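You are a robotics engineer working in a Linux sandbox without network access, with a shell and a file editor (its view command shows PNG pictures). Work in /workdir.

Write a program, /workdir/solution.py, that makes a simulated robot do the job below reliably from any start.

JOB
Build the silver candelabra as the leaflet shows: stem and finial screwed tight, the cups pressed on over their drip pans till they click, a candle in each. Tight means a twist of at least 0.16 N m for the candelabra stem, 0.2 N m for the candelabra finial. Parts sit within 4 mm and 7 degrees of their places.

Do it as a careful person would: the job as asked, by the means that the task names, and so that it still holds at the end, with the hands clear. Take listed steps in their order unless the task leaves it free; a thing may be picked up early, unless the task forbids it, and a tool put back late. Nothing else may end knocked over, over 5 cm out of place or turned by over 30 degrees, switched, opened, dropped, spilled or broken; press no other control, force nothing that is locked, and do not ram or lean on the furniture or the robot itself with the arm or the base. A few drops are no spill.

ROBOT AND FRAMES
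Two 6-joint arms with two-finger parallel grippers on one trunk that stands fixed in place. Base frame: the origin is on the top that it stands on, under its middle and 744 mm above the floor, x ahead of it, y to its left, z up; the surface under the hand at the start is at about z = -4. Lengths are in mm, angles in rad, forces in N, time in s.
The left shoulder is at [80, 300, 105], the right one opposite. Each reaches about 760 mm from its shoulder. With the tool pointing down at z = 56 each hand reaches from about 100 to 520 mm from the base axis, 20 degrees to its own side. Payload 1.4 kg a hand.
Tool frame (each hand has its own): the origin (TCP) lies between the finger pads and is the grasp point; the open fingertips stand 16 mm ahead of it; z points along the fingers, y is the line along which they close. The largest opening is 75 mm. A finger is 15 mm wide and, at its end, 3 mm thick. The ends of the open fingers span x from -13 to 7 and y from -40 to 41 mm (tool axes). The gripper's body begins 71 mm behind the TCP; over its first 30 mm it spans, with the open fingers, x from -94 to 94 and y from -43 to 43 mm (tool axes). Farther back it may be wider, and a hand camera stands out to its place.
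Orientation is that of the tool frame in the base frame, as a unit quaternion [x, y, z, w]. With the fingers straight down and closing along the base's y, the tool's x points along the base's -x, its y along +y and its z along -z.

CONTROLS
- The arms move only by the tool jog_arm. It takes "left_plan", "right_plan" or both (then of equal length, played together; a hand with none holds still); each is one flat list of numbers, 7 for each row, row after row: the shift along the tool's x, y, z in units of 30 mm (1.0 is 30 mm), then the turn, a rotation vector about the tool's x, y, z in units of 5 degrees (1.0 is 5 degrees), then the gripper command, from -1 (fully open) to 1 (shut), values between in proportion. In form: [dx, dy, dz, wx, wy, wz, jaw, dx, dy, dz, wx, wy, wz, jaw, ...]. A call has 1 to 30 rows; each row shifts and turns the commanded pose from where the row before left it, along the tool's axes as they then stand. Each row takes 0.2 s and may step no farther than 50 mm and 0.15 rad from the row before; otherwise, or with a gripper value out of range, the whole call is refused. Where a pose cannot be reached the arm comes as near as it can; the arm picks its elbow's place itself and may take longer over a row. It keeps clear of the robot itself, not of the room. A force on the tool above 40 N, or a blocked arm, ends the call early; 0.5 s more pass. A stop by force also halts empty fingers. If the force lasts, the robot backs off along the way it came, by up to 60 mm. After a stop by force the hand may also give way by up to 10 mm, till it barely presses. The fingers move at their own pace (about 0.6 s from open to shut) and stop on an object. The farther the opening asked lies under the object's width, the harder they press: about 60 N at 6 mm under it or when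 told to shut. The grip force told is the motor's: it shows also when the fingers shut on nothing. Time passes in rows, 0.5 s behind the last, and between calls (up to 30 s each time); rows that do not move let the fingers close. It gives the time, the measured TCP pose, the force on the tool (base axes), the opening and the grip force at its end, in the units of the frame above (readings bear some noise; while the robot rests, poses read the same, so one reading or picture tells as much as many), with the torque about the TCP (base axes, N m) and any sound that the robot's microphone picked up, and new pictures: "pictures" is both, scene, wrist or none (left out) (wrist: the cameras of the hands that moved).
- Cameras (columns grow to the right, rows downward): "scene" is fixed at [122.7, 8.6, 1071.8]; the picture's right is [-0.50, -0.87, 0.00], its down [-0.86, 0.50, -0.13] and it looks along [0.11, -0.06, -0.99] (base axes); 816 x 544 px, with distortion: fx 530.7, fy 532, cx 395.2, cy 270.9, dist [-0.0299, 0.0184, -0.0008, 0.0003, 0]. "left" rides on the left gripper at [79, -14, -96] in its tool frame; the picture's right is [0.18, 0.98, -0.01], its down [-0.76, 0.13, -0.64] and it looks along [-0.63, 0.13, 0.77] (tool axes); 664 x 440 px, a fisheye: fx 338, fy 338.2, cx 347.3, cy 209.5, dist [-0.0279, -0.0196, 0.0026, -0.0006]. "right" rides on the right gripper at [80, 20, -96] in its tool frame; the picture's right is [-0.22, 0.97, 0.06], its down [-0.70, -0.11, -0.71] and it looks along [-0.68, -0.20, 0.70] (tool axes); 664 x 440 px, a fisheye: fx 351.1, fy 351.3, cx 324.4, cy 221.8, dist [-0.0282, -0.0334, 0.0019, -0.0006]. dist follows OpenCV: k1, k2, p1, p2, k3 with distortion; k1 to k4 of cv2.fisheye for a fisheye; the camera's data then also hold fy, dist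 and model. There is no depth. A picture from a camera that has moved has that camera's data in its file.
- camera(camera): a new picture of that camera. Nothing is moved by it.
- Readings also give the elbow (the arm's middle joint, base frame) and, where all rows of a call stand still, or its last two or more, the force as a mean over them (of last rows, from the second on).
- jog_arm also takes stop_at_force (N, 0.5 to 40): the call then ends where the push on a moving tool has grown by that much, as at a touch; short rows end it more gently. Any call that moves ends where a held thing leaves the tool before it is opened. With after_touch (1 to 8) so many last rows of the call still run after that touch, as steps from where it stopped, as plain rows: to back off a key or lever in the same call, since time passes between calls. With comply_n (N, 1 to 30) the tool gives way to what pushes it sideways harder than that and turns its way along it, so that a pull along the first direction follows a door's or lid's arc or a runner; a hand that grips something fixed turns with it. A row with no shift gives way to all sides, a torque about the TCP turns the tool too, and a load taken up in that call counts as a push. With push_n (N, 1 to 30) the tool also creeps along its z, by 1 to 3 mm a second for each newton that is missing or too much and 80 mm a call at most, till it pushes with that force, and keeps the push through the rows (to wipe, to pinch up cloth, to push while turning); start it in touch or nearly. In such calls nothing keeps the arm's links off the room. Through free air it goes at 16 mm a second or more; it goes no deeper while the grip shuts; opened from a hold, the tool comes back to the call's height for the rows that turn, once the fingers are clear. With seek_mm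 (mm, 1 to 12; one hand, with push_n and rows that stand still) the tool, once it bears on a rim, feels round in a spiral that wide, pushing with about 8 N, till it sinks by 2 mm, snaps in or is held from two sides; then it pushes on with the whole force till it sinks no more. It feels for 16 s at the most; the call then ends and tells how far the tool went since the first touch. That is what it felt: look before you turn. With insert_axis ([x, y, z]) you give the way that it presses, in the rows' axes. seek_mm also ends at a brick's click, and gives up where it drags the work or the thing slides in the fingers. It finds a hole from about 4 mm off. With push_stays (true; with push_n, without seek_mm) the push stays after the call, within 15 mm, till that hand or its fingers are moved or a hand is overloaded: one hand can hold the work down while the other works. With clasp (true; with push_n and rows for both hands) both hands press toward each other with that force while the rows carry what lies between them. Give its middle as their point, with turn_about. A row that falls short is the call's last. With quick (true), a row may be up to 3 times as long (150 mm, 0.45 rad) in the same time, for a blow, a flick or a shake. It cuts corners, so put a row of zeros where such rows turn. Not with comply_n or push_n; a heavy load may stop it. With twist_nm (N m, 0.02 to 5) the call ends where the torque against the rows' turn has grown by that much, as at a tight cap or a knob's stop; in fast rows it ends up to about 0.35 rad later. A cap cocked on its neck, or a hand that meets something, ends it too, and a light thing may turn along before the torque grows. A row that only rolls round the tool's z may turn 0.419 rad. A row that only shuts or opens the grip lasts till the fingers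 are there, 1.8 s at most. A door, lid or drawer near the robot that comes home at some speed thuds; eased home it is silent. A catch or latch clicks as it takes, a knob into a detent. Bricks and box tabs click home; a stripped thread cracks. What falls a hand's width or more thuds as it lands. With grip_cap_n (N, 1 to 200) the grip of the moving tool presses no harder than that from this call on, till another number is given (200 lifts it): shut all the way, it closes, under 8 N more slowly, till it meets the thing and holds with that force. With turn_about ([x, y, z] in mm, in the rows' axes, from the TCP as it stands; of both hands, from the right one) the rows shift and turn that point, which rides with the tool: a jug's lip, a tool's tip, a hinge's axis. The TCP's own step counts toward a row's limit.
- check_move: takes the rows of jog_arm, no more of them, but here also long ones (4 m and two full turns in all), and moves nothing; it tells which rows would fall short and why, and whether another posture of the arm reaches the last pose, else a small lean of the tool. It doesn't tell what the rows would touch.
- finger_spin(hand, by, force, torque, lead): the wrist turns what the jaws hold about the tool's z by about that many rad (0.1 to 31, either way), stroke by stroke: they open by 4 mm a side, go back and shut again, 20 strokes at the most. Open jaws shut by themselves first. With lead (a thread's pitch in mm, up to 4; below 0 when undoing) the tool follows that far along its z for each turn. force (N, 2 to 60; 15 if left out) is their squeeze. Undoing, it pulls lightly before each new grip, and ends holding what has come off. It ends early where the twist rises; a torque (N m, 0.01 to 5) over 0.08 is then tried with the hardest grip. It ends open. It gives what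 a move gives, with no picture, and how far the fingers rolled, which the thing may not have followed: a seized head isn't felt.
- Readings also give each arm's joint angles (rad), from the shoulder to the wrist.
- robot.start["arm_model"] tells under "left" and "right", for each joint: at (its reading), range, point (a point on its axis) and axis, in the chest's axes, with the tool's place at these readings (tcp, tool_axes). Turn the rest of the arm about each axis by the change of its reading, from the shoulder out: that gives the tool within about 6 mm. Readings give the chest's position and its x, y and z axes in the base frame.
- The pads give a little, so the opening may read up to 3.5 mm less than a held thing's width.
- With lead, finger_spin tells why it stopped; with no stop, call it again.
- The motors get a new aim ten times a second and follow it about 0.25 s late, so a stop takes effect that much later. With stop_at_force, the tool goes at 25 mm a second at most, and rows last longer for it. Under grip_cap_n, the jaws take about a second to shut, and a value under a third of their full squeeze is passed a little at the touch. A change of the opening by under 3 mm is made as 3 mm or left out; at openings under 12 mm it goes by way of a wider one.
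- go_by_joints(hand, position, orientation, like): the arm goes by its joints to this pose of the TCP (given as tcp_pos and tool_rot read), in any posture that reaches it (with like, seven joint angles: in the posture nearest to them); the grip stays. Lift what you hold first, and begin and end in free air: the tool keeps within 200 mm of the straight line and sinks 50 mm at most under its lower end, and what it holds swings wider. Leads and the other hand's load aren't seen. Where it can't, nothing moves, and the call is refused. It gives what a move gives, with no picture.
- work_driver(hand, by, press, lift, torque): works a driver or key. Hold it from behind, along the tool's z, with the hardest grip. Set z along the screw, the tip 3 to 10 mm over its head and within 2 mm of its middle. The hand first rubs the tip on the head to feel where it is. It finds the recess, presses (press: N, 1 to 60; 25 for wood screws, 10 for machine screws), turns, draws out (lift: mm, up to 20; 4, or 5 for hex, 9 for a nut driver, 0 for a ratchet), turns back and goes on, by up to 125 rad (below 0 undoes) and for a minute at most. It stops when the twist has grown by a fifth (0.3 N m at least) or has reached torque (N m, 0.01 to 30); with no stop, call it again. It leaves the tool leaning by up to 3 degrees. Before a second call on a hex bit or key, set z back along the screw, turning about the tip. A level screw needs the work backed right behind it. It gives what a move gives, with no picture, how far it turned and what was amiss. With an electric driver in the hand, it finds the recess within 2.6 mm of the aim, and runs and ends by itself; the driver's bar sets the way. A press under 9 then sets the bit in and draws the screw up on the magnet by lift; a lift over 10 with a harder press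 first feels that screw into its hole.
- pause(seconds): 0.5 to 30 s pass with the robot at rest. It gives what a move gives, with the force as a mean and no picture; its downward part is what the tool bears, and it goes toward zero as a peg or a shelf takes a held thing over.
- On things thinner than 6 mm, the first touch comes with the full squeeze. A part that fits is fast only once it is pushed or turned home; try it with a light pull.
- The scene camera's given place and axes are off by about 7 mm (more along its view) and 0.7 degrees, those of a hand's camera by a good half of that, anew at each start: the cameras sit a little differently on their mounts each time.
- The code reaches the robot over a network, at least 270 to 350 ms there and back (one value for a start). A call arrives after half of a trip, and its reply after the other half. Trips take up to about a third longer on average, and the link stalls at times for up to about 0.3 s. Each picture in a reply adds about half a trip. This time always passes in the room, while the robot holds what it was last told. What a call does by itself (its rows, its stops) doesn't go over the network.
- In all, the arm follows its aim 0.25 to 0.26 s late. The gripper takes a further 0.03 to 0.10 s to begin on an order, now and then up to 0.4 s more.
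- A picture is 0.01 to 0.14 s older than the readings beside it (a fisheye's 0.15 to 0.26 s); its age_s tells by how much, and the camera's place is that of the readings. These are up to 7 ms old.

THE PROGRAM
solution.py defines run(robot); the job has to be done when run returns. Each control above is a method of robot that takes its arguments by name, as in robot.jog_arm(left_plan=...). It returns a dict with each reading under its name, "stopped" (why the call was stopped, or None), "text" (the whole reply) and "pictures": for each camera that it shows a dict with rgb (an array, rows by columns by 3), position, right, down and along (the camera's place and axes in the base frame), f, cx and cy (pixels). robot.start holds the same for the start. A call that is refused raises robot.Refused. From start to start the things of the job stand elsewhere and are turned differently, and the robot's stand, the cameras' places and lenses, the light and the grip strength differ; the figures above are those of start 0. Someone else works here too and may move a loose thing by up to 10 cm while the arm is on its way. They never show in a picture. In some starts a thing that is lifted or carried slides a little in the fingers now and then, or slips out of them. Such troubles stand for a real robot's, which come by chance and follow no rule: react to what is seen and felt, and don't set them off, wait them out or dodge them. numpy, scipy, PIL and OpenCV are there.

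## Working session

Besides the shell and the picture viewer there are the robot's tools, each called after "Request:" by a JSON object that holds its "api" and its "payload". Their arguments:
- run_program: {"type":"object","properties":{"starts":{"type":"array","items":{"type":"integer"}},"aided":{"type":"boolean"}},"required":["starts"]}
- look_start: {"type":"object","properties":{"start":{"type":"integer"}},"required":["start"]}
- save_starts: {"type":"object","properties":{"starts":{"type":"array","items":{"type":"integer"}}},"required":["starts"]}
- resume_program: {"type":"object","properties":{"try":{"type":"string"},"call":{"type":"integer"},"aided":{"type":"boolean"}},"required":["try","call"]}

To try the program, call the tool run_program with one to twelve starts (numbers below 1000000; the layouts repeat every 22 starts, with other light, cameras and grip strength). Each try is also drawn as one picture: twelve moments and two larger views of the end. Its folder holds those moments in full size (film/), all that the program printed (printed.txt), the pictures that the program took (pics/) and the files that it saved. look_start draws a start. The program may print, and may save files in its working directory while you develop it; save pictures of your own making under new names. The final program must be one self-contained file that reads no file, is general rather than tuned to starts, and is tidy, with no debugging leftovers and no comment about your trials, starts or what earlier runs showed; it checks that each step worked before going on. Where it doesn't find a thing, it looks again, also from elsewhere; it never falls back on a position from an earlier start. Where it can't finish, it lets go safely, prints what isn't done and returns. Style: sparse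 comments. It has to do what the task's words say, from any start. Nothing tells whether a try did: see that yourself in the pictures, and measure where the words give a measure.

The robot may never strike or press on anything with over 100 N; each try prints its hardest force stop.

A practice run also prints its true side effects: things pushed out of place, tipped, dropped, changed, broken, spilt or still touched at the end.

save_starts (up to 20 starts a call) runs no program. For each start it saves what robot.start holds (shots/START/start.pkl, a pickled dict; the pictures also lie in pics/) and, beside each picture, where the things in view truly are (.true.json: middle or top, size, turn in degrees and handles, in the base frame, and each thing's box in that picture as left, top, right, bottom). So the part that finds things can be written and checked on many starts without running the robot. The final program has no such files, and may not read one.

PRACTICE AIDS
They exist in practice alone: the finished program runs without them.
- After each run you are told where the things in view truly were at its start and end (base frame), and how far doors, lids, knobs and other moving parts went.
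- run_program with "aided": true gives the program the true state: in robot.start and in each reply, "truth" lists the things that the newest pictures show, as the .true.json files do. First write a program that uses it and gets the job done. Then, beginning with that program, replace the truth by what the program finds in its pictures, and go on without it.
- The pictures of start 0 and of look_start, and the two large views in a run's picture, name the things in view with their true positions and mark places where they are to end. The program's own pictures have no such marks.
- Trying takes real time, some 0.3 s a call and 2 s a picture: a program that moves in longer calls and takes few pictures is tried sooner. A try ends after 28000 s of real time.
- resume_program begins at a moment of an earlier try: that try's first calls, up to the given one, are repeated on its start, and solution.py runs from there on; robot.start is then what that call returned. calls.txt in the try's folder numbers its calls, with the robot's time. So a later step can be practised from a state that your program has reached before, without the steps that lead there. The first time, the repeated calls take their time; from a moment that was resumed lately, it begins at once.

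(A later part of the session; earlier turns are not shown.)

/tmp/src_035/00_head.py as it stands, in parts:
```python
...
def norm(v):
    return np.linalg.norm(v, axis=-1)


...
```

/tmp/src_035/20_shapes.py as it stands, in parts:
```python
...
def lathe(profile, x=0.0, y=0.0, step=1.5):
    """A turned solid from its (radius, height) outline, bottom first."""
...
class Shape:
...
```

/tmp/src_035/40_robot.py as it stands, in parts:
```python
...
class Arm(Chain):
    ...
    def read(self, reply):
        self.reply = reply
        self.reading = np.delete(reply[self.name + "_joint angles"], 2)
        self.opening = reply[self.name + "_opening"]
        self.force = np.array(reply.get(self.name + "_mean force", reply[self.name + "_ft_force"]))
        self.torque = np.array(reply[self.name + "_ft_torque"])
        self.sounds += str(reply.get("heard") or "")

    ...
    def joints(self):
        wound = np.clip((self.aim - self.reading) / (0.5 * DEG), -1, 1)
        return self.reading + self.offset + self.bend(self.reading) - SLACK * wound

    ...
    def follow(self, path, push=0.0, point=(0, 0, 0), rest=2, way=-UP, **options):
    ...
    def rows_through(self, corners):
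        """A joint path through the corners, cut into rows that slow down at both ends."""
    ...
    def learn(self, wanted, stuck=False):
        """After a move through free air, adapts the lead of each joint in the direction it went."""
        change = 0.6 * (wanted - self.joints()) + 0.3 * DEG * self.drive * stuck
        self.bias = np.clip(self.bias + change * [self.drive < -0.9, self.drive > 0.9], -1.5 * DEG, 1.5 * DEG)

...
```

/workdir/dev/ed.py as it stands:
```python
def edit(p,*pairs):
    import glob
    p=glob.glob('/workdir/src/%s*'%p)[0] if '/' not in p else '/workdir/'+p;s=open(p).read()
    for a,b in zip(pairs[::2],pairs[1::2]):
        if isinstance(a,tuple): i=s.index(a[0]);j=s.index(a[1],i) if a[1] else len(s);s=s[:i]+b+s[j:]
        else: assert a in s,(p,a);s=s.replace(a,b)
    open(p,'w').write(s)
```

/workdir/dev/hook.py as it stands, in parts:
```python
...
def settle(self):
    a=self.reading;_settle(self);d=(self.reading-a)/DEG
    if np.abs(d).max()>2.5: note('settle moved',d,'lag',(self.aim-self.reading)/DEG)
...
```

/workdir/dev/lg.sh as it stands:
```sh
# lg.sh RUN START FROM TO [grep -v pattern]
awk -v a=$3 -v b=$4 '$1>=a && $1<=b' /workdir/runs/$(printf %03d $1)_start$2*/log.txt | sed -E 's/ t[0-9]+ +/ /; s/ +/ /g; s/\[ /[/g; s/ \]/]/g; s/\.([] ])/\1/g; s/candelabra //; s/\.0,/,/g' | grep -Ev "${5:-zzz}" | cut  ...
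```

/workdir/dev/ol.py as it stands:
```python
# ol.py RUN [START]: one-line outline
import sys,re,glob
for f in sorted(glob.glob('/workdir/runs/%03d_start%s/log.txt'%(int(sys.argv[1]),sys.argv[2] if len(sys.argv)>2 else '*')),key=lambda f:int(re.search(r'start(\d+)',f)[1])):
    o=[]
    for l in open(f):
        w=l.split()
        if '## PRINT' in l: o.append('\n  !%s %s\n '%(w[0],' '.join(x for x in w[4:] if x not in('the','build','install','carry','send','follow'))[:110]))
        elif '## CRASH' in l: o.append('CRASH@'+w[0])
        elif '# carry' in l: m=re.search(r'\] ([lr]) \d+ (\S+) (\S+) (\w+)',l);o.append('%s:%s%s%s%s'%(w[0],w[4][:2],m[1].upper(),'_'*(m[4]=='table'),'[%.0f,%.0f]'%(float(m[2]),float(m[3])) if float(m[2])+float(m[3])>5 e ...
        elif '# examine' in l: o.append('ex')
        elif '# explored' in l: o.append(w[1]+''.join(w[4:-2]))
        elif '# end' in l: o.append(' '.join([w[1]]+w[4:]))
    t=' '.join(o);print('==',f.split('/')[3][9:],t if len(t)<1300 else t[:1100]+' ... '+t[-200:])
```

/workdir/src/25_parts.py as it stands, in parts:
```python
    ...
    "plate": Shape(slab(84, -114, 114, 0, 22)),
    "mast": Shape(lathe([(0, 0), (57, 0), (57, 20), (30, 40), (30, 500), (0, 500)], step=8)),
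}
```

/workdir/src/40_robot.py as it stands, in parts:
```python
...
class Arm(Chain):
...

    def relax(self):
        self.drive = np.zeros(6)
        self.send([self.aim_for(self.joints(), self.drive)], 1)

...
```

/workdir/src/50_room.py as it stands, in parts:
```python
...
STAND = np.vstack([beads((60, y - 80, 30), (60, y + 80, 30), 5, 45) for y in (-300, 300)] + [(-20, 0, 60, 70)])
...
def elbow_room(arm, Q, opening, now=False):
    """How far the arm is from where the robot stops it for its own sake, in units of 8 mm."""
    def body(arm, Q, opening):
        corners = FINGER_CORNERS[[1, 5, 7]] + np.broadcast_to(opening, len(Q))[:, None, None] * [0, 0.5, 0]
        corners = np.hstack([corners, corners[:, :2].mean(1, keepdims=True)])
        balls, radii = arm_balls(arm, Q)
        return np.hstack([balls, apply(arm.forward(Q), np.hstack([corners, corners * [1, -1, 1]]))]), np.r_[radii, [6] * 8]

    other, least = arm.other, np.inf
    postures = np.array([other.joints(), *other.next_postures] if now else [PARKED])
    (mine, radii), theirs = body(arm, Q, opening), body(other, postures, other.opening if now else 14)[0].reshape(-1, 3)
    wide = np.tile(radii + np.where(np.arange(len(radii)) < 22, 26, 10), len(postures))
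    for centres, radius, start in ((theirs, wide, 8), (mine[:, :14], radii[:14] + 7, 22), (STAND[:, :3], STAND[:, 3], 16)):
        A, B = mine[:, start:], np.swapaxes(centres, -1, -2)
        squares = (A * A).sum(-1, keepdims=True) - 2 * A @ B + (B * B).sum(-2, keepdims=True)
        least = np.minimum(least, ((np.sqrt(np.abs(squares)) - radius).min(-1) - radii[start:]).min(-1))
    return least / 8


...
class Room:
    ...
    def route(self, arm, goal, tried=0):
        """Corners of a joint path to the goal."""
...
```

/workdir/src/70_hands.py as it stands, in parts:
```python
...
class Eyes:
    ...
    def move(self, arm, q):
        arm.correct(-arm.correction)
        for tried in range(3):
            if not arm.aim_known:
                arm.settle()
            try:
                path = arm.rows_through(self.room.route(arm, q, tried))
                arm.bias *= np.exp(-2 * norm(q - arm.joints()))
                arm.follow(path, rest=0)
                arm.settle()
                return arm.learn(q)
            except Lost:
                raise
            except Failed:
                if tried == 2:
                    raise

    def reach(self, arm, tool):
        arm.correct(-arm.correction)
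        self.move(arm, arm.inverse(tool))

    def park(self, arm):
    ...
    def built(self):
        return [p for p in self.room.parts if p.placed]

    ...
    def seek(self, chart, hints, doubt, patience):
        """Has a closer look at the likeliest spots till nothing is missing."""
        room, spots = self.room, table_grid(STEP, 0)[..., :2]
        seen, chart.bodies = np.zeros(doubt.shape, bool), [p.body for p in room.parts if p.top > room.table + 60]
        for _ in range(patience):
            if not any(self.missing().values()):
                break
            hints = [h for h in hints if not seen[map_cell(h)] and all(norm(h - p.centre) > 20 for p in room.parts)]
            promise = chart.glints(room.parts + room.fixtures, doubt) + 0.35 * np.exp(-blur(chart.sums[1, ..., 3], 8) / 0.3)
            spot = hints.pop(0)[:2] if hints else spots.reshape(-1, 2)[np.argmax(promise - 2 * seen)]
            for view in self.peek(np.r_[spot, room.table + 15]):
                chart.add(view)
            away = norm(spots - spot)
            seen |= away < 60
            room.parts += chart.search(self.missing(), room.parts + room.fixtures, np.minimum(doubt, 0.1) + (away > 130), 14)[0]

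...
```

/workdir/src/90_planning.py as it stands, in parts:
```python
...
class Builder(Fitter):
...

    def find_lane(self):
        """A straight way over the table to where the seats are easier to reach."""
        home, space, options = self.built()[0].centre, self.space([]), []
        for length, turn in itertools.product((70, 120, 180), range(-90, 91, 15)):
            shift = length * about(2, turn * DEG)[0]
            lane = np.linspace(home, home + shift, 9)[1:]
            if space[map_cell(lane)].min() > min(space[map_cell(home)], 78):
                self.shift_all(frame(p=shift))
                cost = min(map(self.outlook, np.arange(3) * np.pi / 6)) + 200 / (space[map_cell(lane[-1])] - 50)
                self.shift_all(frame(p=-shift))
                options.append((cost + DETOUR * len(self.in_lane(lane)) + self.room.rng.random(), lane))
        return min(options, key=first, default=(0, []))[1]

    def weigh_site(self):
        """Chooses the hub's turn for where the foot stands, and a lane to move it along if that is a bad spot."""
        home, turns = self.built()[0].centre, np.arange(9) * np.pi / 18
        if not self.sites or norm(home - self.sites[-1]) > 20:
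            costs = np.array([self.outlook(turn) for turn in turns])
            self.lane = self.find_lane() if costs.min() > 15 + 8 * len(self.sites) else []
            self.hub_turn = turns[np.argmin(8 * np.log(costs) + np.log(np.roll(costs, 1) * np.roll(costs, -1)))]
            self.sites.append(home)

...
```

```bash
cd /workdir; export OMP_NUM_THREADS=1; cp -r src /tmp/src_036; cat > /tmp/e.py <<'EOF'
exec(open('/workdir/dev/ed.py').read())
edit('25','''    "mast": Shape(lathe([(0, 0), (57, 0), (57, 20), (30, 40), (30, 500), (0, 500)], step=8)),''',
'''    "mast": Shape(lathe([(0, 0), (57, 0), (57, 20), (30, 40), (0, 40)], step=8),
                  lathe([(0, 0), (50, 0), (50, 700), (0, 700)], -20, step=8)),''')
edit('40','''    def relax(self):''','''    def back_out(self, path):
        """Goes some rows back along a path on which it has been stopped."""
        gone = path[:norm(np.array(path) - self.joints()).argmin()]
        self.settle()
        if gone:
            self.follow(gone[:-6:-1])

    def relax(self):''')
edit('70',('''        for tried in range(3):
            if not arm.aim_known:''','''    def reach(self'''),'''        for tried in range(3):
            if not arm.aim_known:
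                arm.settle()
            path = []
            try:
                path = arm.rows_through(self.room.route(arm, q, tried))
                arm.bias *= np.exp(-2 * norm(q - arm.joints()))
                arm.follow(path, rest=0)
                arm.settle()
                return arm.learn(q)
            except Lost:
                raise
            except Failed:
                if path:
                    arm.back_out(path)
                if tried == 2:
                    raise

''',
'''            spot = hints.pop(0)[:2] if hints else spots.reshape(-1, 2)[np.argmax(promise - 2 * seen)]''',
'''            spot = hints.pop(0)[:2] if hints else spots.reshape(-1, 2)[np.argmax(promise - 2 * seen - (spots[..., 0] < -30))]''')
edit('50','''np.r_[radii, [6] * 8]''','''np.r_[radii, [9] * 8]''',
'''    for centres, radius, start in ((theirs, wide, 8), (mine[:, :14], radii[:14] + 7, 22), (STAND[:, :3], STAND[:, 3], 16)):
''','''    for centres, radius, start in ((theirs, wide, 8), (mine[:, :14], radii[:14] + 7, 22), (mine[:, :14], radii[:14] + 14, -8),
                                   (STAND[:, :3], STAND[:, 3], 16)):
''')
edit('90','''    def find_lane(self):
        """A straight way over the table to where the seats are easier to reach."""
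        home, space, options = self.built()[0].centre, self.space([]), []
''','''    def find_lane(self, worth):
        """A straight way over the table to where the seats cost less than that to reach."""
        home, space, options = self.built()[0].centre, self.space([]), [(worth, [])]
''','''        return min(options, key=first, default=(0, []))[1]
''','''        return min(options, key=first)[1]
''','''self.find_lane() if''','''self.find_lane(costs.min() + 10) if''')
EOF
python3 /tmp/e.py; cat dev/ed.py; grep -n "def move" -A24 src/70_hands.py | head -30; sh dev/build.sh xr; (timeout 500 python3 dev/mock.py 9 > /tmp/m9.txt 2>&1 &) ; timeout 500 python3 dev/mock.py 20 2>&1 | cut -c1-900; sleep 20; cut -c1-900 /tmp/m9.txt
```

```text
def edit(p,*pairs):
    import glob
    p=glob.glob('/workdir/src/%s*'%p)[0] if '/' not in p else '/workdir/'+p;s=open(p).read()
    for a,b in zip(pairs[::2],pairs[1::2]):
        if isinstance(a,tuple): i=s.index(a[0]);j=s.index(a[1],i) if a[1] else len(s);s=s[:i]+b+s[j:]
        else: assert a in s,(p,a);s=s.replace(a,b)
    open(p,'w').write(s)
24:    def move(self, arm, q):
25-        arm.correct(-arm.correction)
26-        for tried in range(3):
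27-            if not arm.aim_known:
28-                arm.settle()
29-            path = []
30-            try:
31-                path = arm.rows_through(self.room.route(arm, q, tried))
32-                arm.bias *= np.exp(-2 * norm(q - arm.joints()))
33-                arm.follow(path, rest=0)
34-                arm.settle()
35-                return arm.learn(q)
36-            except Lost:
37-                raise
38-            except Failed:
39-                if path:
40-                    arm.back_out(path)
41-                if tried == 2:
42-                    raise
43-
44-    def reach(self, arm, tool):
45-        arm.correct(-arm.correction)
46-        self.move(arm, arm.inverse(tool))
47-
48-    def park(self, arm):
20 cpu182 t1458 stR r100 drag[ 363. -360.   19.] r170 huR_ huR fiR r135 arR arR_ arR_[6,1] T71 arR_[4,3] T71 arR arR arR_[15,17] arR_ arL paR paR paR paR cuR p80 cuR p72 cuR_ cuR p55 cuR_ cuR p51 caR caR caR caR
9 cpu187 t1415 stR_ stL r45 cuR_ drag[ 341. -342.   22.] r170 cuR_ huR[5,0] fiR_ fiR r135 arL arR_ arR_[3,10] T71 arR arR_[5,1] T71 arL arR[2,5] paR paR paR paR cuR p54 cuR p51 cuR p53 cuR_[7,0] cuL p63 caR caR caR caR
```

```bash
cd /workdir; tail -3 solution.py | cut -c1-200
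```

```text
    except Exception: note('## CRASH',traceback.format_exc()[-900:])
    note('# end real %.0f busy %.0f cpu %.0f mem %d'%(time.time()-Spy.t0,Spy.busy,time.process_time(),resource.getrusage(0).ru_maxrss/1000))
STOP=lambda k,B:Spy.fails>=7 or Spy.now>4500
```

Request:
{"api": "run_program", "payload": {"starts": [114,115,116,117,118,119,120,121,130], "aided": true}}

```text
start 114: the program ran to its end; ended at 2270 s after 1000 calls; force stops 0; side effects: fountain spacer was pushed out of place; picture: runs/037_start114/film.png
truly, at the start (base frame, mm): candelabra foot middle [329.0, -80.0, 16.0], turned -91.0 degrees; candelabra hub middle [118.0, -22.0, 4.0], turned -165.0 degrees; candelabra arm middle [451.0, 211.0, 9.0], turned 40.0 degrees; drip pan middle [206.0, -260.0, 14.0], turned 59.0 degrees; red candle middle [214.0, -412.0, 48.0], turned -46.0 degrees; candelabra arm middle [346.0, 176.0, 9.0], turned 135.0 degrees; drip pan middle [286.0, -256.0, 14.0], turned 160.0 degrees; red candle middle [294.0, -407.0, 48.0], turned -43.0 degrees; candelabra arm middle [209.0, 236.0, 9.0], turned 158.0 degrees; drip pan middle [366.0, -251.0, 14.0], turned 15.0 degrees; red candle middle [382.0, -374.0, 48.0], turned 9.0 degrees; candelabra arm middle [468.0, 84.0, 6.0], turned 175.0 degrees; drip pan middle [446.0, -247.0, 14.0], turned -137.0 degrees; red candle middle [461.0, -371.0, 48.0], turned 108.0 degrees; candelabra stem middle [460.0, -127.0, 7.0], turned -133.0 degrees; candelabra finial middle [465.0, -26.0, 6.0], turned -51.0 degrees
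truly, at the end (base frame, mm): candelabra foot middle [327.0, -81.0, 16.0], turned -95.0 degrees; candelabra hub middle [326.0, -81.0, 123.0], turned -22.0 degrees; candelabra arm middle [383.0, -104.0, 142.0], turned -22.0 degrees; drip pan middle [206.0, -260.0, 14.0], turned 59.0 degrees; red candle middle [214.0, -412.0, 48.0], turned -46.0 degrees; candelabra arm middle [349.0, -24.0, 142.0], turned 68.0 degrees; drip pan middle [415.0, -118.0, 161.0], turned 166.0 degrees; red candle middle [294.0, -407.0, 48.0], turned -43.0 degrees; candelabra arm middle [270.0, -58.0, 142.0], turned 158.0 degrees; drip pan middle [366.0, -251.0, 14.0], turned 15.0 degrees; red candle middle [382.0, -374.0, 48.0], turned 9.0 degrees; candelabra arm middle [303.0, -137.0, 143.0], turned -112.0 degrees; drip pan middle [236.0, -45.0, 161.0], turned -71.0 degrees; red candle middle [461.0, -371.0, 48.0], turned 108.0 degrees; candelabra stem middle [327.0, -81.0, 86.0], turned 155.0 degrees; candelabra finial middle [327.0, -81.0, 168.0], turned 176.0 degrees

start 115: the program ran to its end; ended at 3604 s after 1509 calls; force stops 0; side effects: none; picture: runs/037_start115/film.png
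truly, at the start (base frame, mm): candelabra foot middle [156.0, -107.0, 23.0], turned 96.0 degrees; candelabra hub middle [426.0, -157.0, 11.0], turned -3.0 degrees; candelabra arm middle [159.0, 211.0, 17.0], turned -65.0 degrees; drip pan middle [326.0, -310.0, 21.0], turned -129.0 degrees; red candle middle [370.0, -456.0, 55.0], turned 6.0 degrees; candelabra arm middle [289.0, 171.0, 16.0], turned 40.0 degrees; drip pan middle [402.0, -287.0, 21.0], turned -114.0 degrees; red candle middle [446.0, -432.0, 55.0], turned 58.0 degrees; candelabra arm middle [481.0, 284.0, 11.0], turned -38.0 degrees; drip pan middle [479.0, -264.0, 21.0], turned 37.0 degrees; red candle middle [523.0, -409.0, 55.0], turned 24.0 degrees; candelabra arm middle [423.0, -34.0, 8.0], turned 24.0 degrees; drip pan middle [555.0, -241.0, 21.0], turned -121.0 degrees; red candle middle [599.0, -386.0, 55.0], turned -173.0 degrees; candelabra stem middle [342.0, -20.0, 14.0], turned 18.0 degrees; candelabra finial middle [256.0, 18.0, 13.0], turned -109.0 degrees
truly, at the end (base frame, mm): candelabra foot middle [274.0, -102.0, 23.0], turned 78.0 degrees; candelabra hub middle [274.0, -102.0, 130.0], turned 54.0 degrees; candelabra arm middle [225.0, -66.0, 149.0], turned 144.0 degrees; drip pan middle [216.0, -180.0, 167.0], turned -120.0 degrees; red candle middle [193.0, -43.0, 229.0], turned 70.0 degrees; candelabra arm middle [310.0, -53.0, 149.0], turned 54.0 degrees; drip pan middle [351.0, -159.0, 167.0], turned -119.0 degrees; red candle middle [354.0, -161.0, 229.0], turned 63.0 degrees; candelabra arm middle [323.0, -138.0, 149.0], turned -36.0 degrees; drip pan middle [331.0, -24.0, 167.0], turned 88.0 degrees; red candle middle [333.0, -22.0, 229.0], turned 75.0 degrees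; candelabra arm middle [237.0, -151.0, 149.0], turned -126.0 degrees; drip pan middle [196.0, -45.0, 167.0], turned -107.0 degrees; red candle middle [214.0, -182.0, 229.0], turned -150.0 degrees; candelabra stem middle [274.0, -102.0, 93.0], turned -98.0 degrees; candelabra finial middle [274.0, -102.0, 175.0], turned -143.0 degrees
The candelabra is built.

start 116: the program ran to its end; ended at 2687 s after 1109 calls; force stops 0; side effects: none; picture: runs/037_start116/film.png
truly, at the start (base frame, mm): candelabra foot middle [407.0, -270.0, 16.0], turned -155.0 degrees; candelabra hub middle [302.0, -60.0, 11.0], turned -173.0 degrees; candelabra arm middle [246.0, -169.0, 1.0], turned -98.0 degrees; drip pan middle [309.0, -462.0, 14.0], turned 57.0 degrees; red candle middle [352.0, -607.0, 47.0], turned 16.0 degrees; candelabra arm middle [175.0, -143.0, 5.0], turned 132.0 degrees; drip pan middle [385.0, -439.0, 14.0], turned 92.0 degrees; red candle middle [429.0, -584.0, 47.0], turned 179.0 degrees; candelabra arm middle [140.0, 74.0, 5.0], turned 81.0 degrees; drip pan middle [462.0, -416.0, 14.0], turned 35.0 degrees; red candle middle [506.0, -561.0, 47.0], turned -77.0 degrees; candelabra arm middle [506.0, 54.0, 5.0], turned -162.0 degrees; drip pan middle [538.0, -393.0, 14.0], turned -50.0 degrees; red candle middle [582.0, -538.0, 47.0], turned -151.0 degrees; candelabra stem middle [313.0, -146.0, 6.0], turned -143.0 degrees; candelabra finial middle [223.0, 53.0, 14.0], turned -106.0 degrees
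truly, at the end (base frame, mm): candelabra foot middle [404.0, -272.0, 16.0], turned -159.0 degrees; candelabra hub middle [405.0, -271.0, 122.0], turned 60.0 degrees; candelabra arm middle [352.0, -241.0, 142.0], turned 150.0 degrees; drip pan middle [489.0, -320.0, 160.0], turned 104.0 degrees; red candle middle [491.0, -321.0, 222.0], turned 13.0 degrees; candelabra arm middle [374.0, -324.0, 142.0], turned -120.0 degrees; drip pan middle [321.0, -223.0, 160.0], turned 88.0 degrees; red candle middle [355.0, -358.0, 222.0], turned 149.0 degrees; candelabra arm middle [435.0, -218.0, 142.0], turned 60.0 degrees; drip pan middle [357.0, -355.0, 160.0], turned -8.0 degrees; red candle middle [454.0, -185.0, 222.0], turned -81.0 degrees; candelabra arm middle [458.0, -302.0, 142.0], turned -30.0 degrees; drip pan middle [453.0, -187.0, 160.0], turned -55.0 degrees; red candle middle [318.0, -222.0, 222.0], turned -141.0 degrees; candelabra stem middle [404.0, -272.0, 86.0], turned -115.0 degrees; candelabra finial middle [404.0, -272.0, 167.0], turned 118.0 degrees
The candelabra is built.

start 117: the program ran to its end; ended at 4889 s after 1997 calls; force stops 0; side effects: candelabra cup on the floor; picture: runs/037_start117/film.png
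truly, at the start (base frame, mm): candelabra foot middle [317.0, -166.0, 19.0], turned -176.0 degrees; candelabra hub middle [175.0, -256.0, 6.0], turned 71.0 degrees; candelabra arm middle [117.0, -82.0, 4.0], turned 17.0 degrees; drip pan middle [277.0, -399.0, 17.0], turned 3.0 degrees; red candle middle [286.0, -550.0, 50.0], turned 17.0 degrees; candelabra arm middle [487.0, -66.0, 7.0], turned -69.0 degrees; drip pan middle [357.0, -394.0, 17.0], turned 61.0 degrees; red candle middle [366.0, -545.0, 50.0], turned -158.0 degrees; candelabra arm middle [198.0, 150.0, 9.0], turned -81.0 degrees; drip pan middle [437.0, -389.0, 17.0], turned -86.0 degrees; red candle middle [446.0, -540.0, 50.0], turned 91.0 degrees; candelabra arm middle [500.0, 206.0, 12.0], turned -55.0 degrees; drip pan middle [517.0, -384.0, 17.0], turned -158.0 degrees; red candle middle [526.0, -535.0, 50.0], turned -28.0 degrees; candelabra stem middle [329.0, -14.0, 17.0], turned -88.0 degrees; candelabra finial middle [158.0, -20.0, 9.0], turned 177.0 degrees
truly, at the end (base frame, mm): candelabra foot middle [311.0, -167.0, 19.0], turned 177.0 degrees; candelabra hub middle [311.0, -168.0, 125.0], turned -128.0 degrees; candelabra arm middle [349.0, -119.0, 145.0], turned 52.0 degrees; drip pan middle [371.0, -91.0, 163.0], turned 106.0 degrees; red candle middle [286.0, -550.0, 50.0], turned 17.0 degrees; candelabra arm middle [263.0, -130.0, 145.0], turned 142.0 degrees; drip pan middle [253.0, -245.0, 163.0], turned 120.0 degrees; red candle middle [366.0, -545.0, 50.0], turned -158.0 degrees; candelabra arm middle [274.0, -216.0, 145.0], turned -128.0 degrees; drip pan middle [387.0, -228.0, 163.0], turned -76.0 degrees; red candle middle [446.0, -540.0, 50.0], turned 91.0 degrees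; candelabra arm middle [360.0, -205.0, 145.0], turned -38.0 degrees; drip pan middle [235.0, -108.0, 163.0], turned -95.0 degrees; red candle middle [526.0, -536.0, 50.0], turned -28.0 degrees; candelabra stem middle [311.0, -167.0, 89.0], turned 125.0 degrees; candelabra finial middle [311.0, -167.0, 170.0], turned 156.0 degrees

start 118: the program ran to its end; ended at 1397 s after 621 calls; force stops 0; side effects: none; picture: runs/037_start118/film.png
truly, at the start (base frame, mm): candelabra foot middle [350.0, -130.0, 17.0], turned -101.0 degrees; candelabra hub middle [382.0, 79.0, 12.0], turned -123.0 degrees; candelabra arm middle [257.0, -59.0, 2.0], turned 157.0 degrees; drip pan middle [199.0, -296.0, 15.0], turned -99.0 degrees; red candle middle [176.0, -446.0, 48.0], turned 179.0 degrees; candelabra arm middle [303.0, 161.0, 14.0], turned 177.0 degrees; drip pan middle [278.0, -309.0, 15.0], turned 156.0 degrees; red candle middle [255.0, -459.0, 48.0], turned 69.0 degrees; candelabra arm middle [168.0, 121.0, 6.0], turned -116.0 degrees; drip pan middle [358.0, -321.0, 15.0], turned -155.0 degrees; red candle middle [334.0, -471.0, 48.0], turned -24.0 degrees; candelabra arm middle [525.0, 135.0, 6.0], turned -19.0 degrees; drip pan middle [437.0, -333.0, 15.0], turned 42.0 degrees; red candle middle [413.0, -484.0, 48.0], turned 99.0 degrees; candelabra stem middle [216.0, -127.0, 7.0], turned -154.0 degrees; candelabra finial middle [427.0, -64.0, 7.0], turned 97.0 degrees
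truly, at the end (base frame, mm): candelabra foot middle [350.0, -132.0, 17.0], turned -104.0 degrees; candelabra hub middle [349.0, -132.0, 123.0], turned 177.0 degrees; candelabra arm middle [257.0, -59.0, 2.0], turned 157.0 degrees; drip pan middle [199.0, -296.0, 15.0], turned -99.0 degrees; red candle middle [176.0, -446.0, 48.0], turned 179.0 degrees; candelabra arm middle [303.0, 161.0, 14.0], turned 177.0 degrees; drip pan middle [278.0, -309.0, 15.0], turned 156.0 degrees; red candle middle [255.0, -459.0, 48.0], turned 69.0 degrees; candelabra arm middle [168.0, 121.0, 6.0], turned -116.0 degrees; drip pan middle [358.0, -321.0, 15.0], turned -155.0 degrees; red candle middle [334.0, -471.0, 48.0], turned -24.0 degrees; candelabra arm middle [525.0, 135.0, 6.0], turned -19.0 degrees; drip pan middle [437.0, -333.0, 15.0], turned 42.0 degrees; red candle middle [413.0, -484.0, 48.0], turned 99.0 degrees; candelabra stem middle [350.0, -132.0, 87.0], turned 51.0 degrees; candelabra finial middle [350.0, -132.0, 168.0], turned 26.0 degrees

start 119: the program ran to its end; ended at 4515 s after 1893 calls; force stops 0; side effects: fountain spacer tipped; fountain spacer was pushed out of place; picture: runs/037_start119/film.png
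truly, at the start (base frame, mm): candelabra foot middle [236.0, -341.0, 20.0], turned 87.0 degrees; candelabra hub middle [162.0, 181.0, 14.0], turned 104.0 degrees; candelabra arm middle [166.0, 45.0, 5.0], turned 14.0 degrees; drip pan middle [140.0, -486.0, 18.0], turned -23.0 degrees; red candle middle [117.0, -636.0, 52.0], turned 79.0 degrees; candelabra arm middle [339.0, -87.0, 13.0], turned -168.0 degrees; drip pan middle [219.0, -498.0, 18.0], turned -162.0 degrees; red candle middle [196.0, -648.0, 52.0], turned 129.0 degrees; candelabra arm middle [395.0, 0.0, 17.0], turned -101.0 degrees; drip pan middle [298.0, -510.0, 18.0], turned -34.0 degrees; red candle middle [275.0, -660.0, 52.0], turned -135.0 degrees; candelabra arm middle [473.0, -220.0, 5.0], turned -61.0 degrees; drip pan middle [377.0, -522.0, 18.0], turned -174.0 degrees; red candle middle [354.0, -672.0, 52.0], turned 66.0 degrees; candelabra stem middle [547.0, -22.0, 19.0], turned 103.0 degrees; candelabra finial middle [450.0, -324.0, 10.0], turned -151.0 degrees
truly, at the end (base frame, mm): candelabra foot middle [349.0, -340.0, 20.0], turned 77.0 degrees; candelabra hub middle [349.0, -339.0, 127.0], turned -6.0 degrees; candelabra arm middle [409.0, -345.0, 146.0], turned -6.0 degrees; drip pan middle [359.0, -243.0, 164.0], turned 88.0 degrees; red candle middle [117.0, -636.0, 52.0], turned 79.0 degrees; candelabra arm middle [343.0, -400.0, 147.0], turned -96.0 degrees; drip pan middle [252.0, -330.0, 164.0], turned -90.0 degrees; red candle middle [196.0, -648.0, 52.0], turned 129.0 degrees; candelabra arm middle [288.0, -333.0, 146.0], turned 174.0 degrees; drip pan middle [445.0, -349.0, 164.0], turned -13.0 degrees; red candle middle [275.0, -660.0, 52.0], turned -135.0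 degrees; candelabra arm middle [355.0, -279.0, 146.0], turned 84.0 degrees; drip pan middle [341.0, -437.0, 166.0], turned -78.0 degrees; red candle middle [354.0, -672.0, 52.0], turned 66.0 degrees; candelabra stem middle [349.0, -340.0, 90.0], turned 58.0 degrees; candelabra finial middle [349.0, -340.0, 172.0], turned 140.0 degrees

start 120: the program ran to its end; ended at 2789 s after 1216 calls; force stops 0; side effects: none; picture: runs/037_start120/film.png
truly, at the start (base frame, mm): candelabra foot middle [224.0, -158.0, 14.0], turned 129.0 degrees; candelabra hub middle [287.0, 38.0, 10.0], turned 97.0 degrees; candelabra arm middle [350.0, 165.0, 9.0], turned -92.0 degrees; drip pan middle [184.0, -325.0, 12.0], turned -76.0 degrees; red candle middle [200.0, -477.0, 46.0], turned 159.0 degrees; candelabra arm middle [114.0, -42.0, -1.0], turned 57.0 degrees; drip pan middle [264.0, -317.0, 12.0], turned 115.0 degrees; red candle middle [279.0, -468.0, 46.0], turned -35.0 degrees; candelabra arm middle [141.0, 139.0, 3.0], turned -135.0 degrees; drip pan middle [343.0, -309.0, 12.0], turned 64.0 degrees; red candle middle [359.0, -460.0, 46.0], turned 53.0 degrees; candelabra arm middle [478.0, 192.0, 6.0], turned 44.0 degrees; drip pan middle [423.0, -300.0, 12.0], turned 71.0 degrees; red candle middle [439.0, -451.0, 46.0], turned -69.0 degrees; candelabra stem middle [386.0, 48.0, 13.0], turned -121.0 degrees; candelabra finial middle [411.0, -43.0, 4.0], turned -15.0 degrees
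truly, at the end (base frame, mm): candelabra foot middle [332.0, -126.0, 14.0], turned 112.0 degrees; candelabra hub middle [332.0, -126.0, 121.0], turned 60.0 degrees; candelabra arm middle [279.0, -96.0, 140.0], turned 150.0 degrees; drip pan middle [248.0, -78.0, 158.0], turned 138.0 degrees; red candle middle [418.0, -176.0, 220.0], turned 171.0 degrees; candelabra arm middle [362.0, -73.0, 140.0], turned 60.0 degrees; drip pan middle [415.0, -175.0, 158.0], turned 45.0 degrees; red candle middle [282.0, -213.0, 220.0], turned -18.0 degrees; candelabra arm middle [385.0, -157.0, 140.0], turned -30.0 degrees; drip pan middle [380.0, -42.0, 158.0], turned 127.0 degrees; red candle middle [245.0, -77.0, 220.0], turned 81.0 degrees; candelabra arm middle [301.0, -179.0, 140.0], turned -120.0 degrees; drip pan middle [284.0, -211.0, 158.0], turned 88.0 degrees; red candle middle [381.0, -40.0, 220.0], turned -33.0 degrees; candelabra stem middle [332.0, -126.0, 84.0], turned -105.0 degrees; candelabra finial middle [332.0, -126.0, 166.0], turned 145.0 degrees
The candelabra is built.

start 121: the program ran to its end; ended at 1491 s after 632 calls; force stops 0; side effects: none; picture: runs/037_start121/film.png
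truly, at the start (base frame, mm): candelabra foot middle [370.0, -104.0, 19.0], turned 98.0 degrees; candelabra hub middle [253.0, -135.0, 7.0], turned 56.0 degrees; candelabra arm middle [174.0, 59.0, 7.0], turned -106.0 degrees; drip pan middle [191.0, -273.0, 17.0], turned -106.0 degrees; red candle middle [168.0, -423.0, 51.0], turned 37.0 degrees; candelabra arm middle [554.0, 165.0, 8.0], turned -34.0 degrees; drip pan middle [270.0, -285.0, 17.0], turned -64.0 degrees; red candle middle [247.0, -435.0, 51.0], turned -75.0 degrees; candelabra arm middle [204.0, 197.0, 8.0], turned 148.0 degrees; drip pan middle [350.0, -297.0, 17.0], turned -154.0 degrees; red candle middle [333.0, -421.0, 51.0], turned 96.0 degrees; candelabra arm middle [420.0, 70.0, 12.0], turned 36.0 degrees; drip pan middle [429.0, -310.0, 17.0], turned -99.0 degrees; red candle middle [405.0, -460.0, 51.0], turned -173.0 degrees; candelabra stem middle [501.0, 16.0, 14.0], turned -136.0 degrees; candelabra finial middle [293.0, 352.0, 17.0], turned 97.0 degrees
truly, at the end (base frame, mm): candelabra foot middle [369.0, -106.0, 19.0], turned 93.0 degrees; candelabra arm middle [307.0, -102.0, 146.0], turned 176.0 degrees; drip pan middle [191.0, -273.0, 17.0], turned -106.0 degrees; red candle middle [168.0, -423.0, 51.0], turned 37.0 degrees; candelabra arm middle [364.0, -167.0, 146.0], turned -94.0 degrees; drip pan middle [263.0, -259.0, 13.0], turned -66.0 degrees; red candle middle [247.0, -435.0, 51.0], turned -75.0 degrees; drip pan middle [350.0, -297.0, 17.0], turned -154.0 degrees; red candle middle [333.0, -421.0, 51.0], turned 96.0 degrees; drip pan middle [429.0, -310.0, 17.0], turned -99.0 degrees; red candle middle [405.0, -460.0, 51.0], turned -173.0 degrees; candelabra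 stem middle [369.0, -106.0, 89.0], turned 44.0 degrees; candle cup middle [354.0, -220.0, 9.0], turned -39.0 degrees; candle cup middle [172.0, -382.0, 17.0], turned -117.0 degrees; candle cup middle [378.0, -406.0, 17.0], turned -178.0 degrees; candle board middle [299.0, -362.0, 8.0], turned -99.0 degrees

start 130: the program ran to its end; ended at 1029 s after 447 calls; force stops 0; side effects: none; picture: runs/037_start130/film.png
truly, at the start (base frame, mm): candelabra foot middle [259.0, -392.0, 15.0], turned -93.0 degrees; candelabra hub middle [163.0, -239.0, 2.0], turned 27.0 degrees; candelabra arm middle [554.0, -644.0, 11.0], turned -166.0 degrees; drip pan middle [497.0, -143.0, 13.0], turned 104.0 degrees; red candle middle [461.0, 5.0, 46.0], turned 109.0 degrees; candelabra arm middle [548.0, -276.0, 0.0], turned 102.0 degrees; drip pan middle [419.0, -162.0, 13.0], turned 75.0 degrees; red candle middle [383.0, -14.0, 46.0], turned 59.0 degrees; candelabra arm middle [569.0, -35.0, 0.0], turned 90.0 degrees; drip pan middle [342.0, -181.0, 13.0], turned -36.0 degrees; red candle middle [306.0, -33.0, 46.0], turned 63.0 degrees; candelabra arm middle [675.0, -641.0, 7.0], turned -15.0 degrees; drip pan middle [264.0, -200.0, 13.0], turned -78.0 degrees; red candle middle [228.0, -52.0, 46.0], turned 64.0 degrees; candelabra stem middle [490.0, -343.0, 5.0], turned 161.0 degrees; candelabra finial middle [332.0, -507.0, 5.0], turned -153.0 degrees
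truly, at the end (base frame, mm): candelabra foot middle [259.0, -383.0, 15.0], turned -100.0 degrees; candelabra hub middle [163.0, -239.0, 2.0], turned 27.0 degrees; candelabra arm middle [554.0, -644.0, 11.0], turned -166.0 degrees; drip pan middle [497.0, -143.0, 13.0], turned 104.0 degrees; red candle middle [461.0, 5.0, 46.0], turned 109.0 degrees; candelabra arm middle [548.0, -276.0, 0.0], turned 102.0 degrees; drip pan middle [419.0, -162.0, 13.0], turned 75.0 degrees; candelabra arm middle [569.0, -35.0, 0.0], turned 90.0 degrees; drip pan middle [342.0, -181.0, 13.0], turned -36.0 degrees; red candle middle [306.0, -33.0, 46.0], turned 63.0 degrees; candelabra arm middle [675.0, -641.0, 7.0], turned -15.0 degrees; drip pan middle [264.0, -200.0, 13.0], turned -78.0 degrees; red candle middle [228.0, -52.0, 46.0], turned 64.0 degrees; candelabra stem middle [259.0, -383.0, 85.0], turned 89.0 degrees; candelabra finial middle [332.0, -507.0, 5.0], turned -153.0 degrees; candle cup middle [428.0, -457.0, 5.0], turned -71.0 degrees
```

```bash
cd /workdir; for s in 114 118 121 130; do echo == $s; python3 dev/ol.py 037 $s | cut -c1-170; done
```

```text
== 114
== 114 t261{} 109:stR[3,2] 205:huR 235:fiR_ 252:fiL 
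  !387 finial is not tight screw
  
  !420 finial is not tight screw
  
  !453 finial is not tight screw
  
  !486 finial is not tight screw
  
  !519 finial is not tight screw
  
  !552 finial is not tight screw
  585:arL 619:arL 652:arL_ 671:arR 738:arL_ 769:arR[2,4] 812:paR 846:paR 880:paL 
  !960 pan does not go in insert
  t2270 real 2930 busy 2434 cpu 243 mem 375
== 118
== 118 t223{} 103:stL 198:huR ex 245:fiR_ 263:fiR 
  !395 finial is not tight screw
  
  !432 finial is not tight screw
  
  !465 finial is not tight screw
  
  !502 finial is not tight screw
  
  !535 finial is not tight screw
  
  !572 finial is not tight screw
  
  !609 finial is not tight screw
  t1396 real 1769 busy 1412 cpu 117 mem 376
== 121
== 121 t222{} 103:stL 199:huR 
  !202 hub is gone pick take_hold
  214:huR 246:fiL 400:arL 440:arR 476:arL_[5,1] 513:arR 563:arL_ 584:arR 621:paL 
  !630 left arm stopped: stopped in row 8 (left hand): held thing left tool; commanded pose is now measured one pick
  CRASH@632 t1491 real 2088 busy 1682 cpu 178 mem 368
== 130
== 130 t271{} 109:stR 
  !242 stem is not tight screw
  
  !278 stem is not tight screw
  
  !312 stem is not tight screw
  
  !340 stem is not tight screw
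  
  !373 stem is not tight screw
  
  !407 stem is not tight screw
  
  !435 stem is not tight screw
  t1029 real 1425 busy 973 cpu 156 mem 371
```

```bash
cd /workdir; sh dev/lg.sh 37 114 365 425 | head -50; echo; sh dev/lg.sh 37 118 380 432 | head -50
```

```text
369 r stroke 135 [329.7 -77.4 180.1] lag [0.6 1.2 -0.7 1.1 0.3 1.5] F [-1.1 -3.6 0.4] [5 14 5] o 25.4
374 !! {'stopped': 'stopped in row 21 (right hand): the torque grew by the amount asked; the commanded pose is now the measured on
374 r stroke 135 [328.5 -77.5 179] lag [0 0 0 0 0 0] F [1.2 0.4 0.2] [26 -8 -7] o 25.7
383 r felt [0, np.float64(0.37), np.float64(0.35), np.float64(0.44), np.float64(0.56)] [329.2 -81.3 177.9] lag [0.5 -1.2 -1.1 -0 1
383 r stroke 15 [329.2 -81.3 177.9] lag [0.5 -1.2 -1.1 -0 1.7 3.6] F [2.6 0.3 -0.1] [0 9 56] o 25.4
387 refit r host4 0.31 [-1.4 -1.4 0] [0 0 -1.6]
387 T finial [327, -81, 168.0] yaw 178.0 tilt 0 d [-3.1 -2.2 -0.9]
387 match r host3 0.40 [0.7 0.6 -1.2] [-0.4 -0.1 -0]
387 match r host2 0.39 [0.4 0.1 -0.4] [-0.1 -0.4 0]
387 check_seat r finial 0.28 [-0.7 -1.1 2.3] [-0.6 -0.7 0.1]
387 # seated finial [0 0 2.3] 0.0 True
387 ## PRINT the finial is not tight build screw
387 # recover
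401 peek [330.2 -78.5 100] [393, 398, 401]
401 refit lrr host4 0.29 [0.7 0.4 0.2] [0 0 -0.8]
401 inspect lrr hub 0.29 [-0.4 0.6 -0.2] [-0 0 0.2]
401 inspect lrr stem 0.23 [0.7 0.1 0.3] [0.3 0.4 -0.1]
401 inspect lrr finial 0.28 [0.7 0.2 -2.6] [-0.8 1.3 0.5]
404 match r host4 0.31 [1.1 2 -2.1] [-0.2 -0.2 0.2]
404 match r host3 0.30 [0.2 0.1 -0.1] [0 -0.4 0.3]
409 !! {'stopped': 'stopped in row 3 (right hand): the torque grew by the amount asked; the commanded pose is now the measured one
409 r stroke 5 [331.7 -82.1 184.7] lag [0 0 0 0 0 0] F [-4.2 -0.7 -2.9] [8 -23 -32] o 25.4
416 r felt [0, np.float64(0.42), np.float64(0.46)] [327.8 -81.4 179.9] lag [0.2 -0.8 0.5 -0.4 0.8 2.8] F [4 0 2.5] [6 17 46] o 25.
416 r stroke 10 [327.8 -81.4 179.9] lag [0.2 -0.8 0.5 -0.4 0.8 2.8] F [4 0 2.5] [6 17 46] o 25.7
420 refit r host4 0.32 [0 -0.2 0] [0 0 0.6]
420 T finial [327, -81, 168.0] yaw 178.0 tilt 0 d [-3.8 -2.4 -1.1]
420 match r host3 0.42 [-0.2 0.1 -0.1] [-0.4 -0.2 0]
420 match r host2 0.39 [0.1 -0.1 -0] [-0.1 -0.4 -0]
420 check_seat r finial 0.29 [-0.9 -1.5 2.5] [-0.8 -0.9 -0.6]
420 # seated finial [0 -0 2.5] 0.0 True
420 ## PRINT the finial is not tight build screw
420 # recover

383 !! {'stopped': 'stopped in row 4 (right hand): the torque grew by the amount asked; the commanded pose is now the measured one
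383 r stroke 15 [343.6 -140.5 181.1] lag [0 0 0 0 0 0] F [-2.8 -0.6 -2.2] [10 -18 -37] o 25.7
391 r felt [0, np.float64(0.39), np.float64(0.39), np.float64(0.52)] [338.7 -139.5 180.6] lag [0.3 -1 0.8 -1 1.5 3.2] F [2.8 -0.8 
391 r stroke 15 [338.7 -139.5 180.6] lag [0.3 -1 0.8 -1 1.5 3.2] F [2.8 -0.8 1.1] [6 10 52] o 25.7
395 refit r host4 0.34 [0 1.8 0] [0 0 -0.1]
395 T finial [350, -132, 168.0] yaw 30.0 tilt 0 d [6.2 3.4 -1.9]
395 match r host3 0.41 [-0 0 0.1] [-0.2 -0 -0.1]
395 match r host2 0.41 [0.3 0.2 -0.3] [-0.2 -0.2 -0.2]
395 check_seat r finial 0.29 [-1.1 -0.6 2.1] [0.1 -0.5 -0.4]
395 # seated finial [0 0 2.1] 0.0 True
395 ## PRINT the finial is not tight build screw
395 # recover
411 peek [343.9 -135.3 100.9] [401, 406, 411]
411 refit lrl host4 0.31 [-0.6 -1 0.1] [0 0 -0.1]
411 inspect lrl hub 0.28 [-0.4 0.3 1] [-0.1 -1.8 -0.1]
411 inspect lrl stem 0.30 [0.2 0.1 0.7] [0.2 0.3 -0.1]
411 inspect lrl finial 0.29 [0.4 -0.6 -2.2] [0.8 0.3 0]
416 match r host4 0.34 [0.5 0.1 -1.8] [0.1 0.1 -0.3]
416 match r host3 0.33 [-0.2 -0.1 -0] [0.2 -0.2 -0.2]
421 !! {'stopped': 'stopped in row 3 (right hand): the torque grew by the amount asked; the commanded pose is now the measured one
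421 r stroke 5 [343.5 -140.5 182.9] lag [0 0 0 0 0 0] F [-2.4 -0.3 -0.2] [9 -25 -35] o 25.7
428 r felt [0, np.float64(0.5), np.float64(0.47)] [339.2 -139.4 180.6] lag [0.3 -1 0.7 -0.9 1.5 3] F [3.4 0.1 1.4] [-2 10 47] o 25
428 r stroke 5 [339.2 -139.4 180.6] lag [0.3 -1 0.7 -0.9 1.5 3] F [3.4 0.1 1.4] [-2 10 47] o 25.7
432 refit r host4 0.33 [0 -0.5 -0] [0 0 -0.6]
432 T finial [350, -132, 168.0] yaw 29.0 tilt 0 d [6.8 4.9 -2]
432 match r host3 0.41 [-0.1 0 0.1] [-0.2 -0.1 -0]
432 match r host2 0.41 [-0 -0 0.1] [-0.2 -0.3 -0.1]
432 check_seat r finial 0.27 [-0.6 -0.6 2.5] [0.1 -1.4 0.8]
432 # seated finial [0 0 2.5] 0.0 True
432 ## PRINT the finial is not tight build screw
432 # recover
```

```bash
cd /workdir; sh dev/lg.sh 37 130 205 280 | head -50; echo;  tail -32 runs/037_start121/log.txt | cut -c1-200
```

```text
209 r stroke 100 [249.9 -389 81.7] lag [-0.6 1.1 -0.8 -0.7 -1.2 1.1] F [-2.9 1.2 1.5] [5 0 4] o 28.1
214 r stroke 100 [250.4 -388.7 81.3] lag [-0.7 1.2 -0.9 -0.4 -1.1 1.2] F [-2.2 0.2 1] [9 7 6] o 27.9
219 r stroke 100 [250.2 -388.7 81.9] lag [-0.8 1.2 -0.9 -0.5 -1.3 1.2] F [-1.2 2.2 2.1] [4 19 7] o 28.1
224 r stroke 100 [250.3 -388.9 81.8] lag [-0.9 1.2 -0.9 -0.5 -1.4 1.3] F [-2.4 0 1.8] [12 27 6] o 27.9
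229 !! {'stopped': 'stopped in row 15 (right hand): the torque grew by the amount asked; the commanded pose is now the measured on
229 r stroke 90 [250.8 -387.5 81.9] lag [0 0 0 0 0 0] F [2 -0.5 2.2] [-1 -18 -15] o 28.1
238 r felt [0, np.float64(0.31), np.float64(0.32), np.float64(0.41), np.float64(0.51)] [248.7 -387 81.2] lag [-0.7 0.9 -1.1 0.7 -0
238 r stroke 20 [248.7 -387 81.2] lag [-0.7 0.9 -1.1 0.7 -0.7 1.9] F [-3.2 0.3 0.8] [-4 -34 51] o 28.1
242 refit r host2 0.46 [0.7 0.9 0] [0 0 0]
242 T stem [259, -391, 85.0] yaw 96.0 tilt 0 d [11.4 -1.5 -3.6]
242 match r host1 0.61 [-0.4 -0.6 -0.3] [0.1 0 -0]
242 match r host1 0.61 [-0.2 -0 0.1] [0.2 -0.1 0.1]
242 check_seat r stem 0.51 [-0.8 0.5 2.5] [-0.3 1 -0.8]
242 # seated stem [0 0 2.5] 0.0 True
242 ## PRINT the stem is not tight build screw
242 # recover
255 peek [247.6 -389.6 55.1] [245, 248, 255]
255 refit rrl host2 0.32 [0.3 -0.9 0.1] [0 0 0]
255 inspect rrl stem 0.26 [0.1 0 -2.3] [0.3 0 0.7]
261 match r host2 0.51 [-1.2 -0.2 -1] [0.2 0.2 0.1]
261 match r host2 0.51 [0.1 -0 0.2] [0.3 0.2 -0.1]
266 !! {'stopped': 'stopped in row 4 (right hand): the torque grew by the amount asked; the commanded pose is now the measured one
266 r stroke 5 [249.9 -392.7 83.5] lag [0 0 0 0 0 0] F [-4.6 1.8 0.2] [-13 -29 -32] o 28.1
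274 r felt [0, np.float64(0.33), np.float64(0.43), np.float64(0.41)] [246.6 -393.4 80.2] lag [-0.6 -0.8 0.9 -0.5 -1.4 1.4] F [2.9 
274 r stroke 15 [246.6 -393.4 80.2] lag [-0.6 -0.8 0.9 -0.5 -1.4 1.4] F [2.9 -1.7 0.8] [2 33 41] o 28.1
278 refit r host2 0.45 [1.7 0.1 0] [0 0 0]
278 T stem [259, -391, 85.0] yaw 96.0 tilt 0 d [9.5 -0.7 -3.6]
278 match r host1 0.64 [-0.1 0.3 0.2] [-0.1 -0 -0.1]
278 match r host1 0.63 [0.3 -0 0.2] [-0.1 0.3 -0.1]
278 check_seat r stem 0.39 [0.7 -0.9 2.9] [-0 -0.5 0.3]
278 # seated stem [0 0 2.9] 0.0 True
278 ## PRINT the stem is not tight build screw
278 # recover

621 t1462    match l host3 0.32 [-0.1 -0.1 -0.5] [-0.1 -0.1  0.5]
621 t1462    check_seat rl arm 0.33 [-0.   1.   0.2] [-0.3 -1.1  2.1]
621 t1462 # seated arm [-0.8 -0.   0. ] 2.2 False
621 t1462 # carry pan [ 267. -285.   21.] l 8 0.1 0.2 seat [372. -15. 159.] lean 33
627 t1480    take_hold l pan 0.33 [-0.2  7.6  2.5] [-0.1 -0.8  1.8]
630 t1487 !! {'stopped': 'stopped in row 8 (left hand): the held thing left the tool; the commanded pose is now the measured one', 'stopped in row 8 (left hand)': 'the held 
630 t1487 ## PRINT the left arm stopped: stopped in row 8 (left hand): the held thing left the tool; the commanded pose is now the measured one build install carry pick follow send send
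630 t1487 # recover
632 t1491 ## CRASH ecent call last):
  File "solution.py", line 2908, in run
    try: _run(robot)
         ~~~~^^^^^^^
  File "solution.py", line 2777, in run
    builder.build()
    ~~~~~~~~~~~~~^^
  File "solution.py", line 2739, in build
    self.recover(trouble)
    ~~~~~~~~~~~~^^^^^^^^^
  File "solution.py", line 2831, in g
    r=f(*a,**k)
  File "solution.py", line 2725, in recover
    self.set_down(arm)
    ~~~~~~~~~~~~~^^^^^
  File "solution.py", line 2574, in set_down
    spots = [(fee + 2 * self.room.rng.random(), spot) for fee, spot in self.free_spots(part)]
                                                                       ~~~~~~~~~~~~~~~^^^^^^
  File "solution.py", line 2503, in free_spots
    fee = (np.maximum(part.shape.radius + 45 - np.minimum(space, away - 95), 0) / 25) ** 2 + (away / 450) ** 2
                      ^^^^^^^^^^
AttributeError: 'NoneType' object has no attribute 'shape'

632 t1491 # end real 2088 busy 1682 cpu 178 mem 368
```

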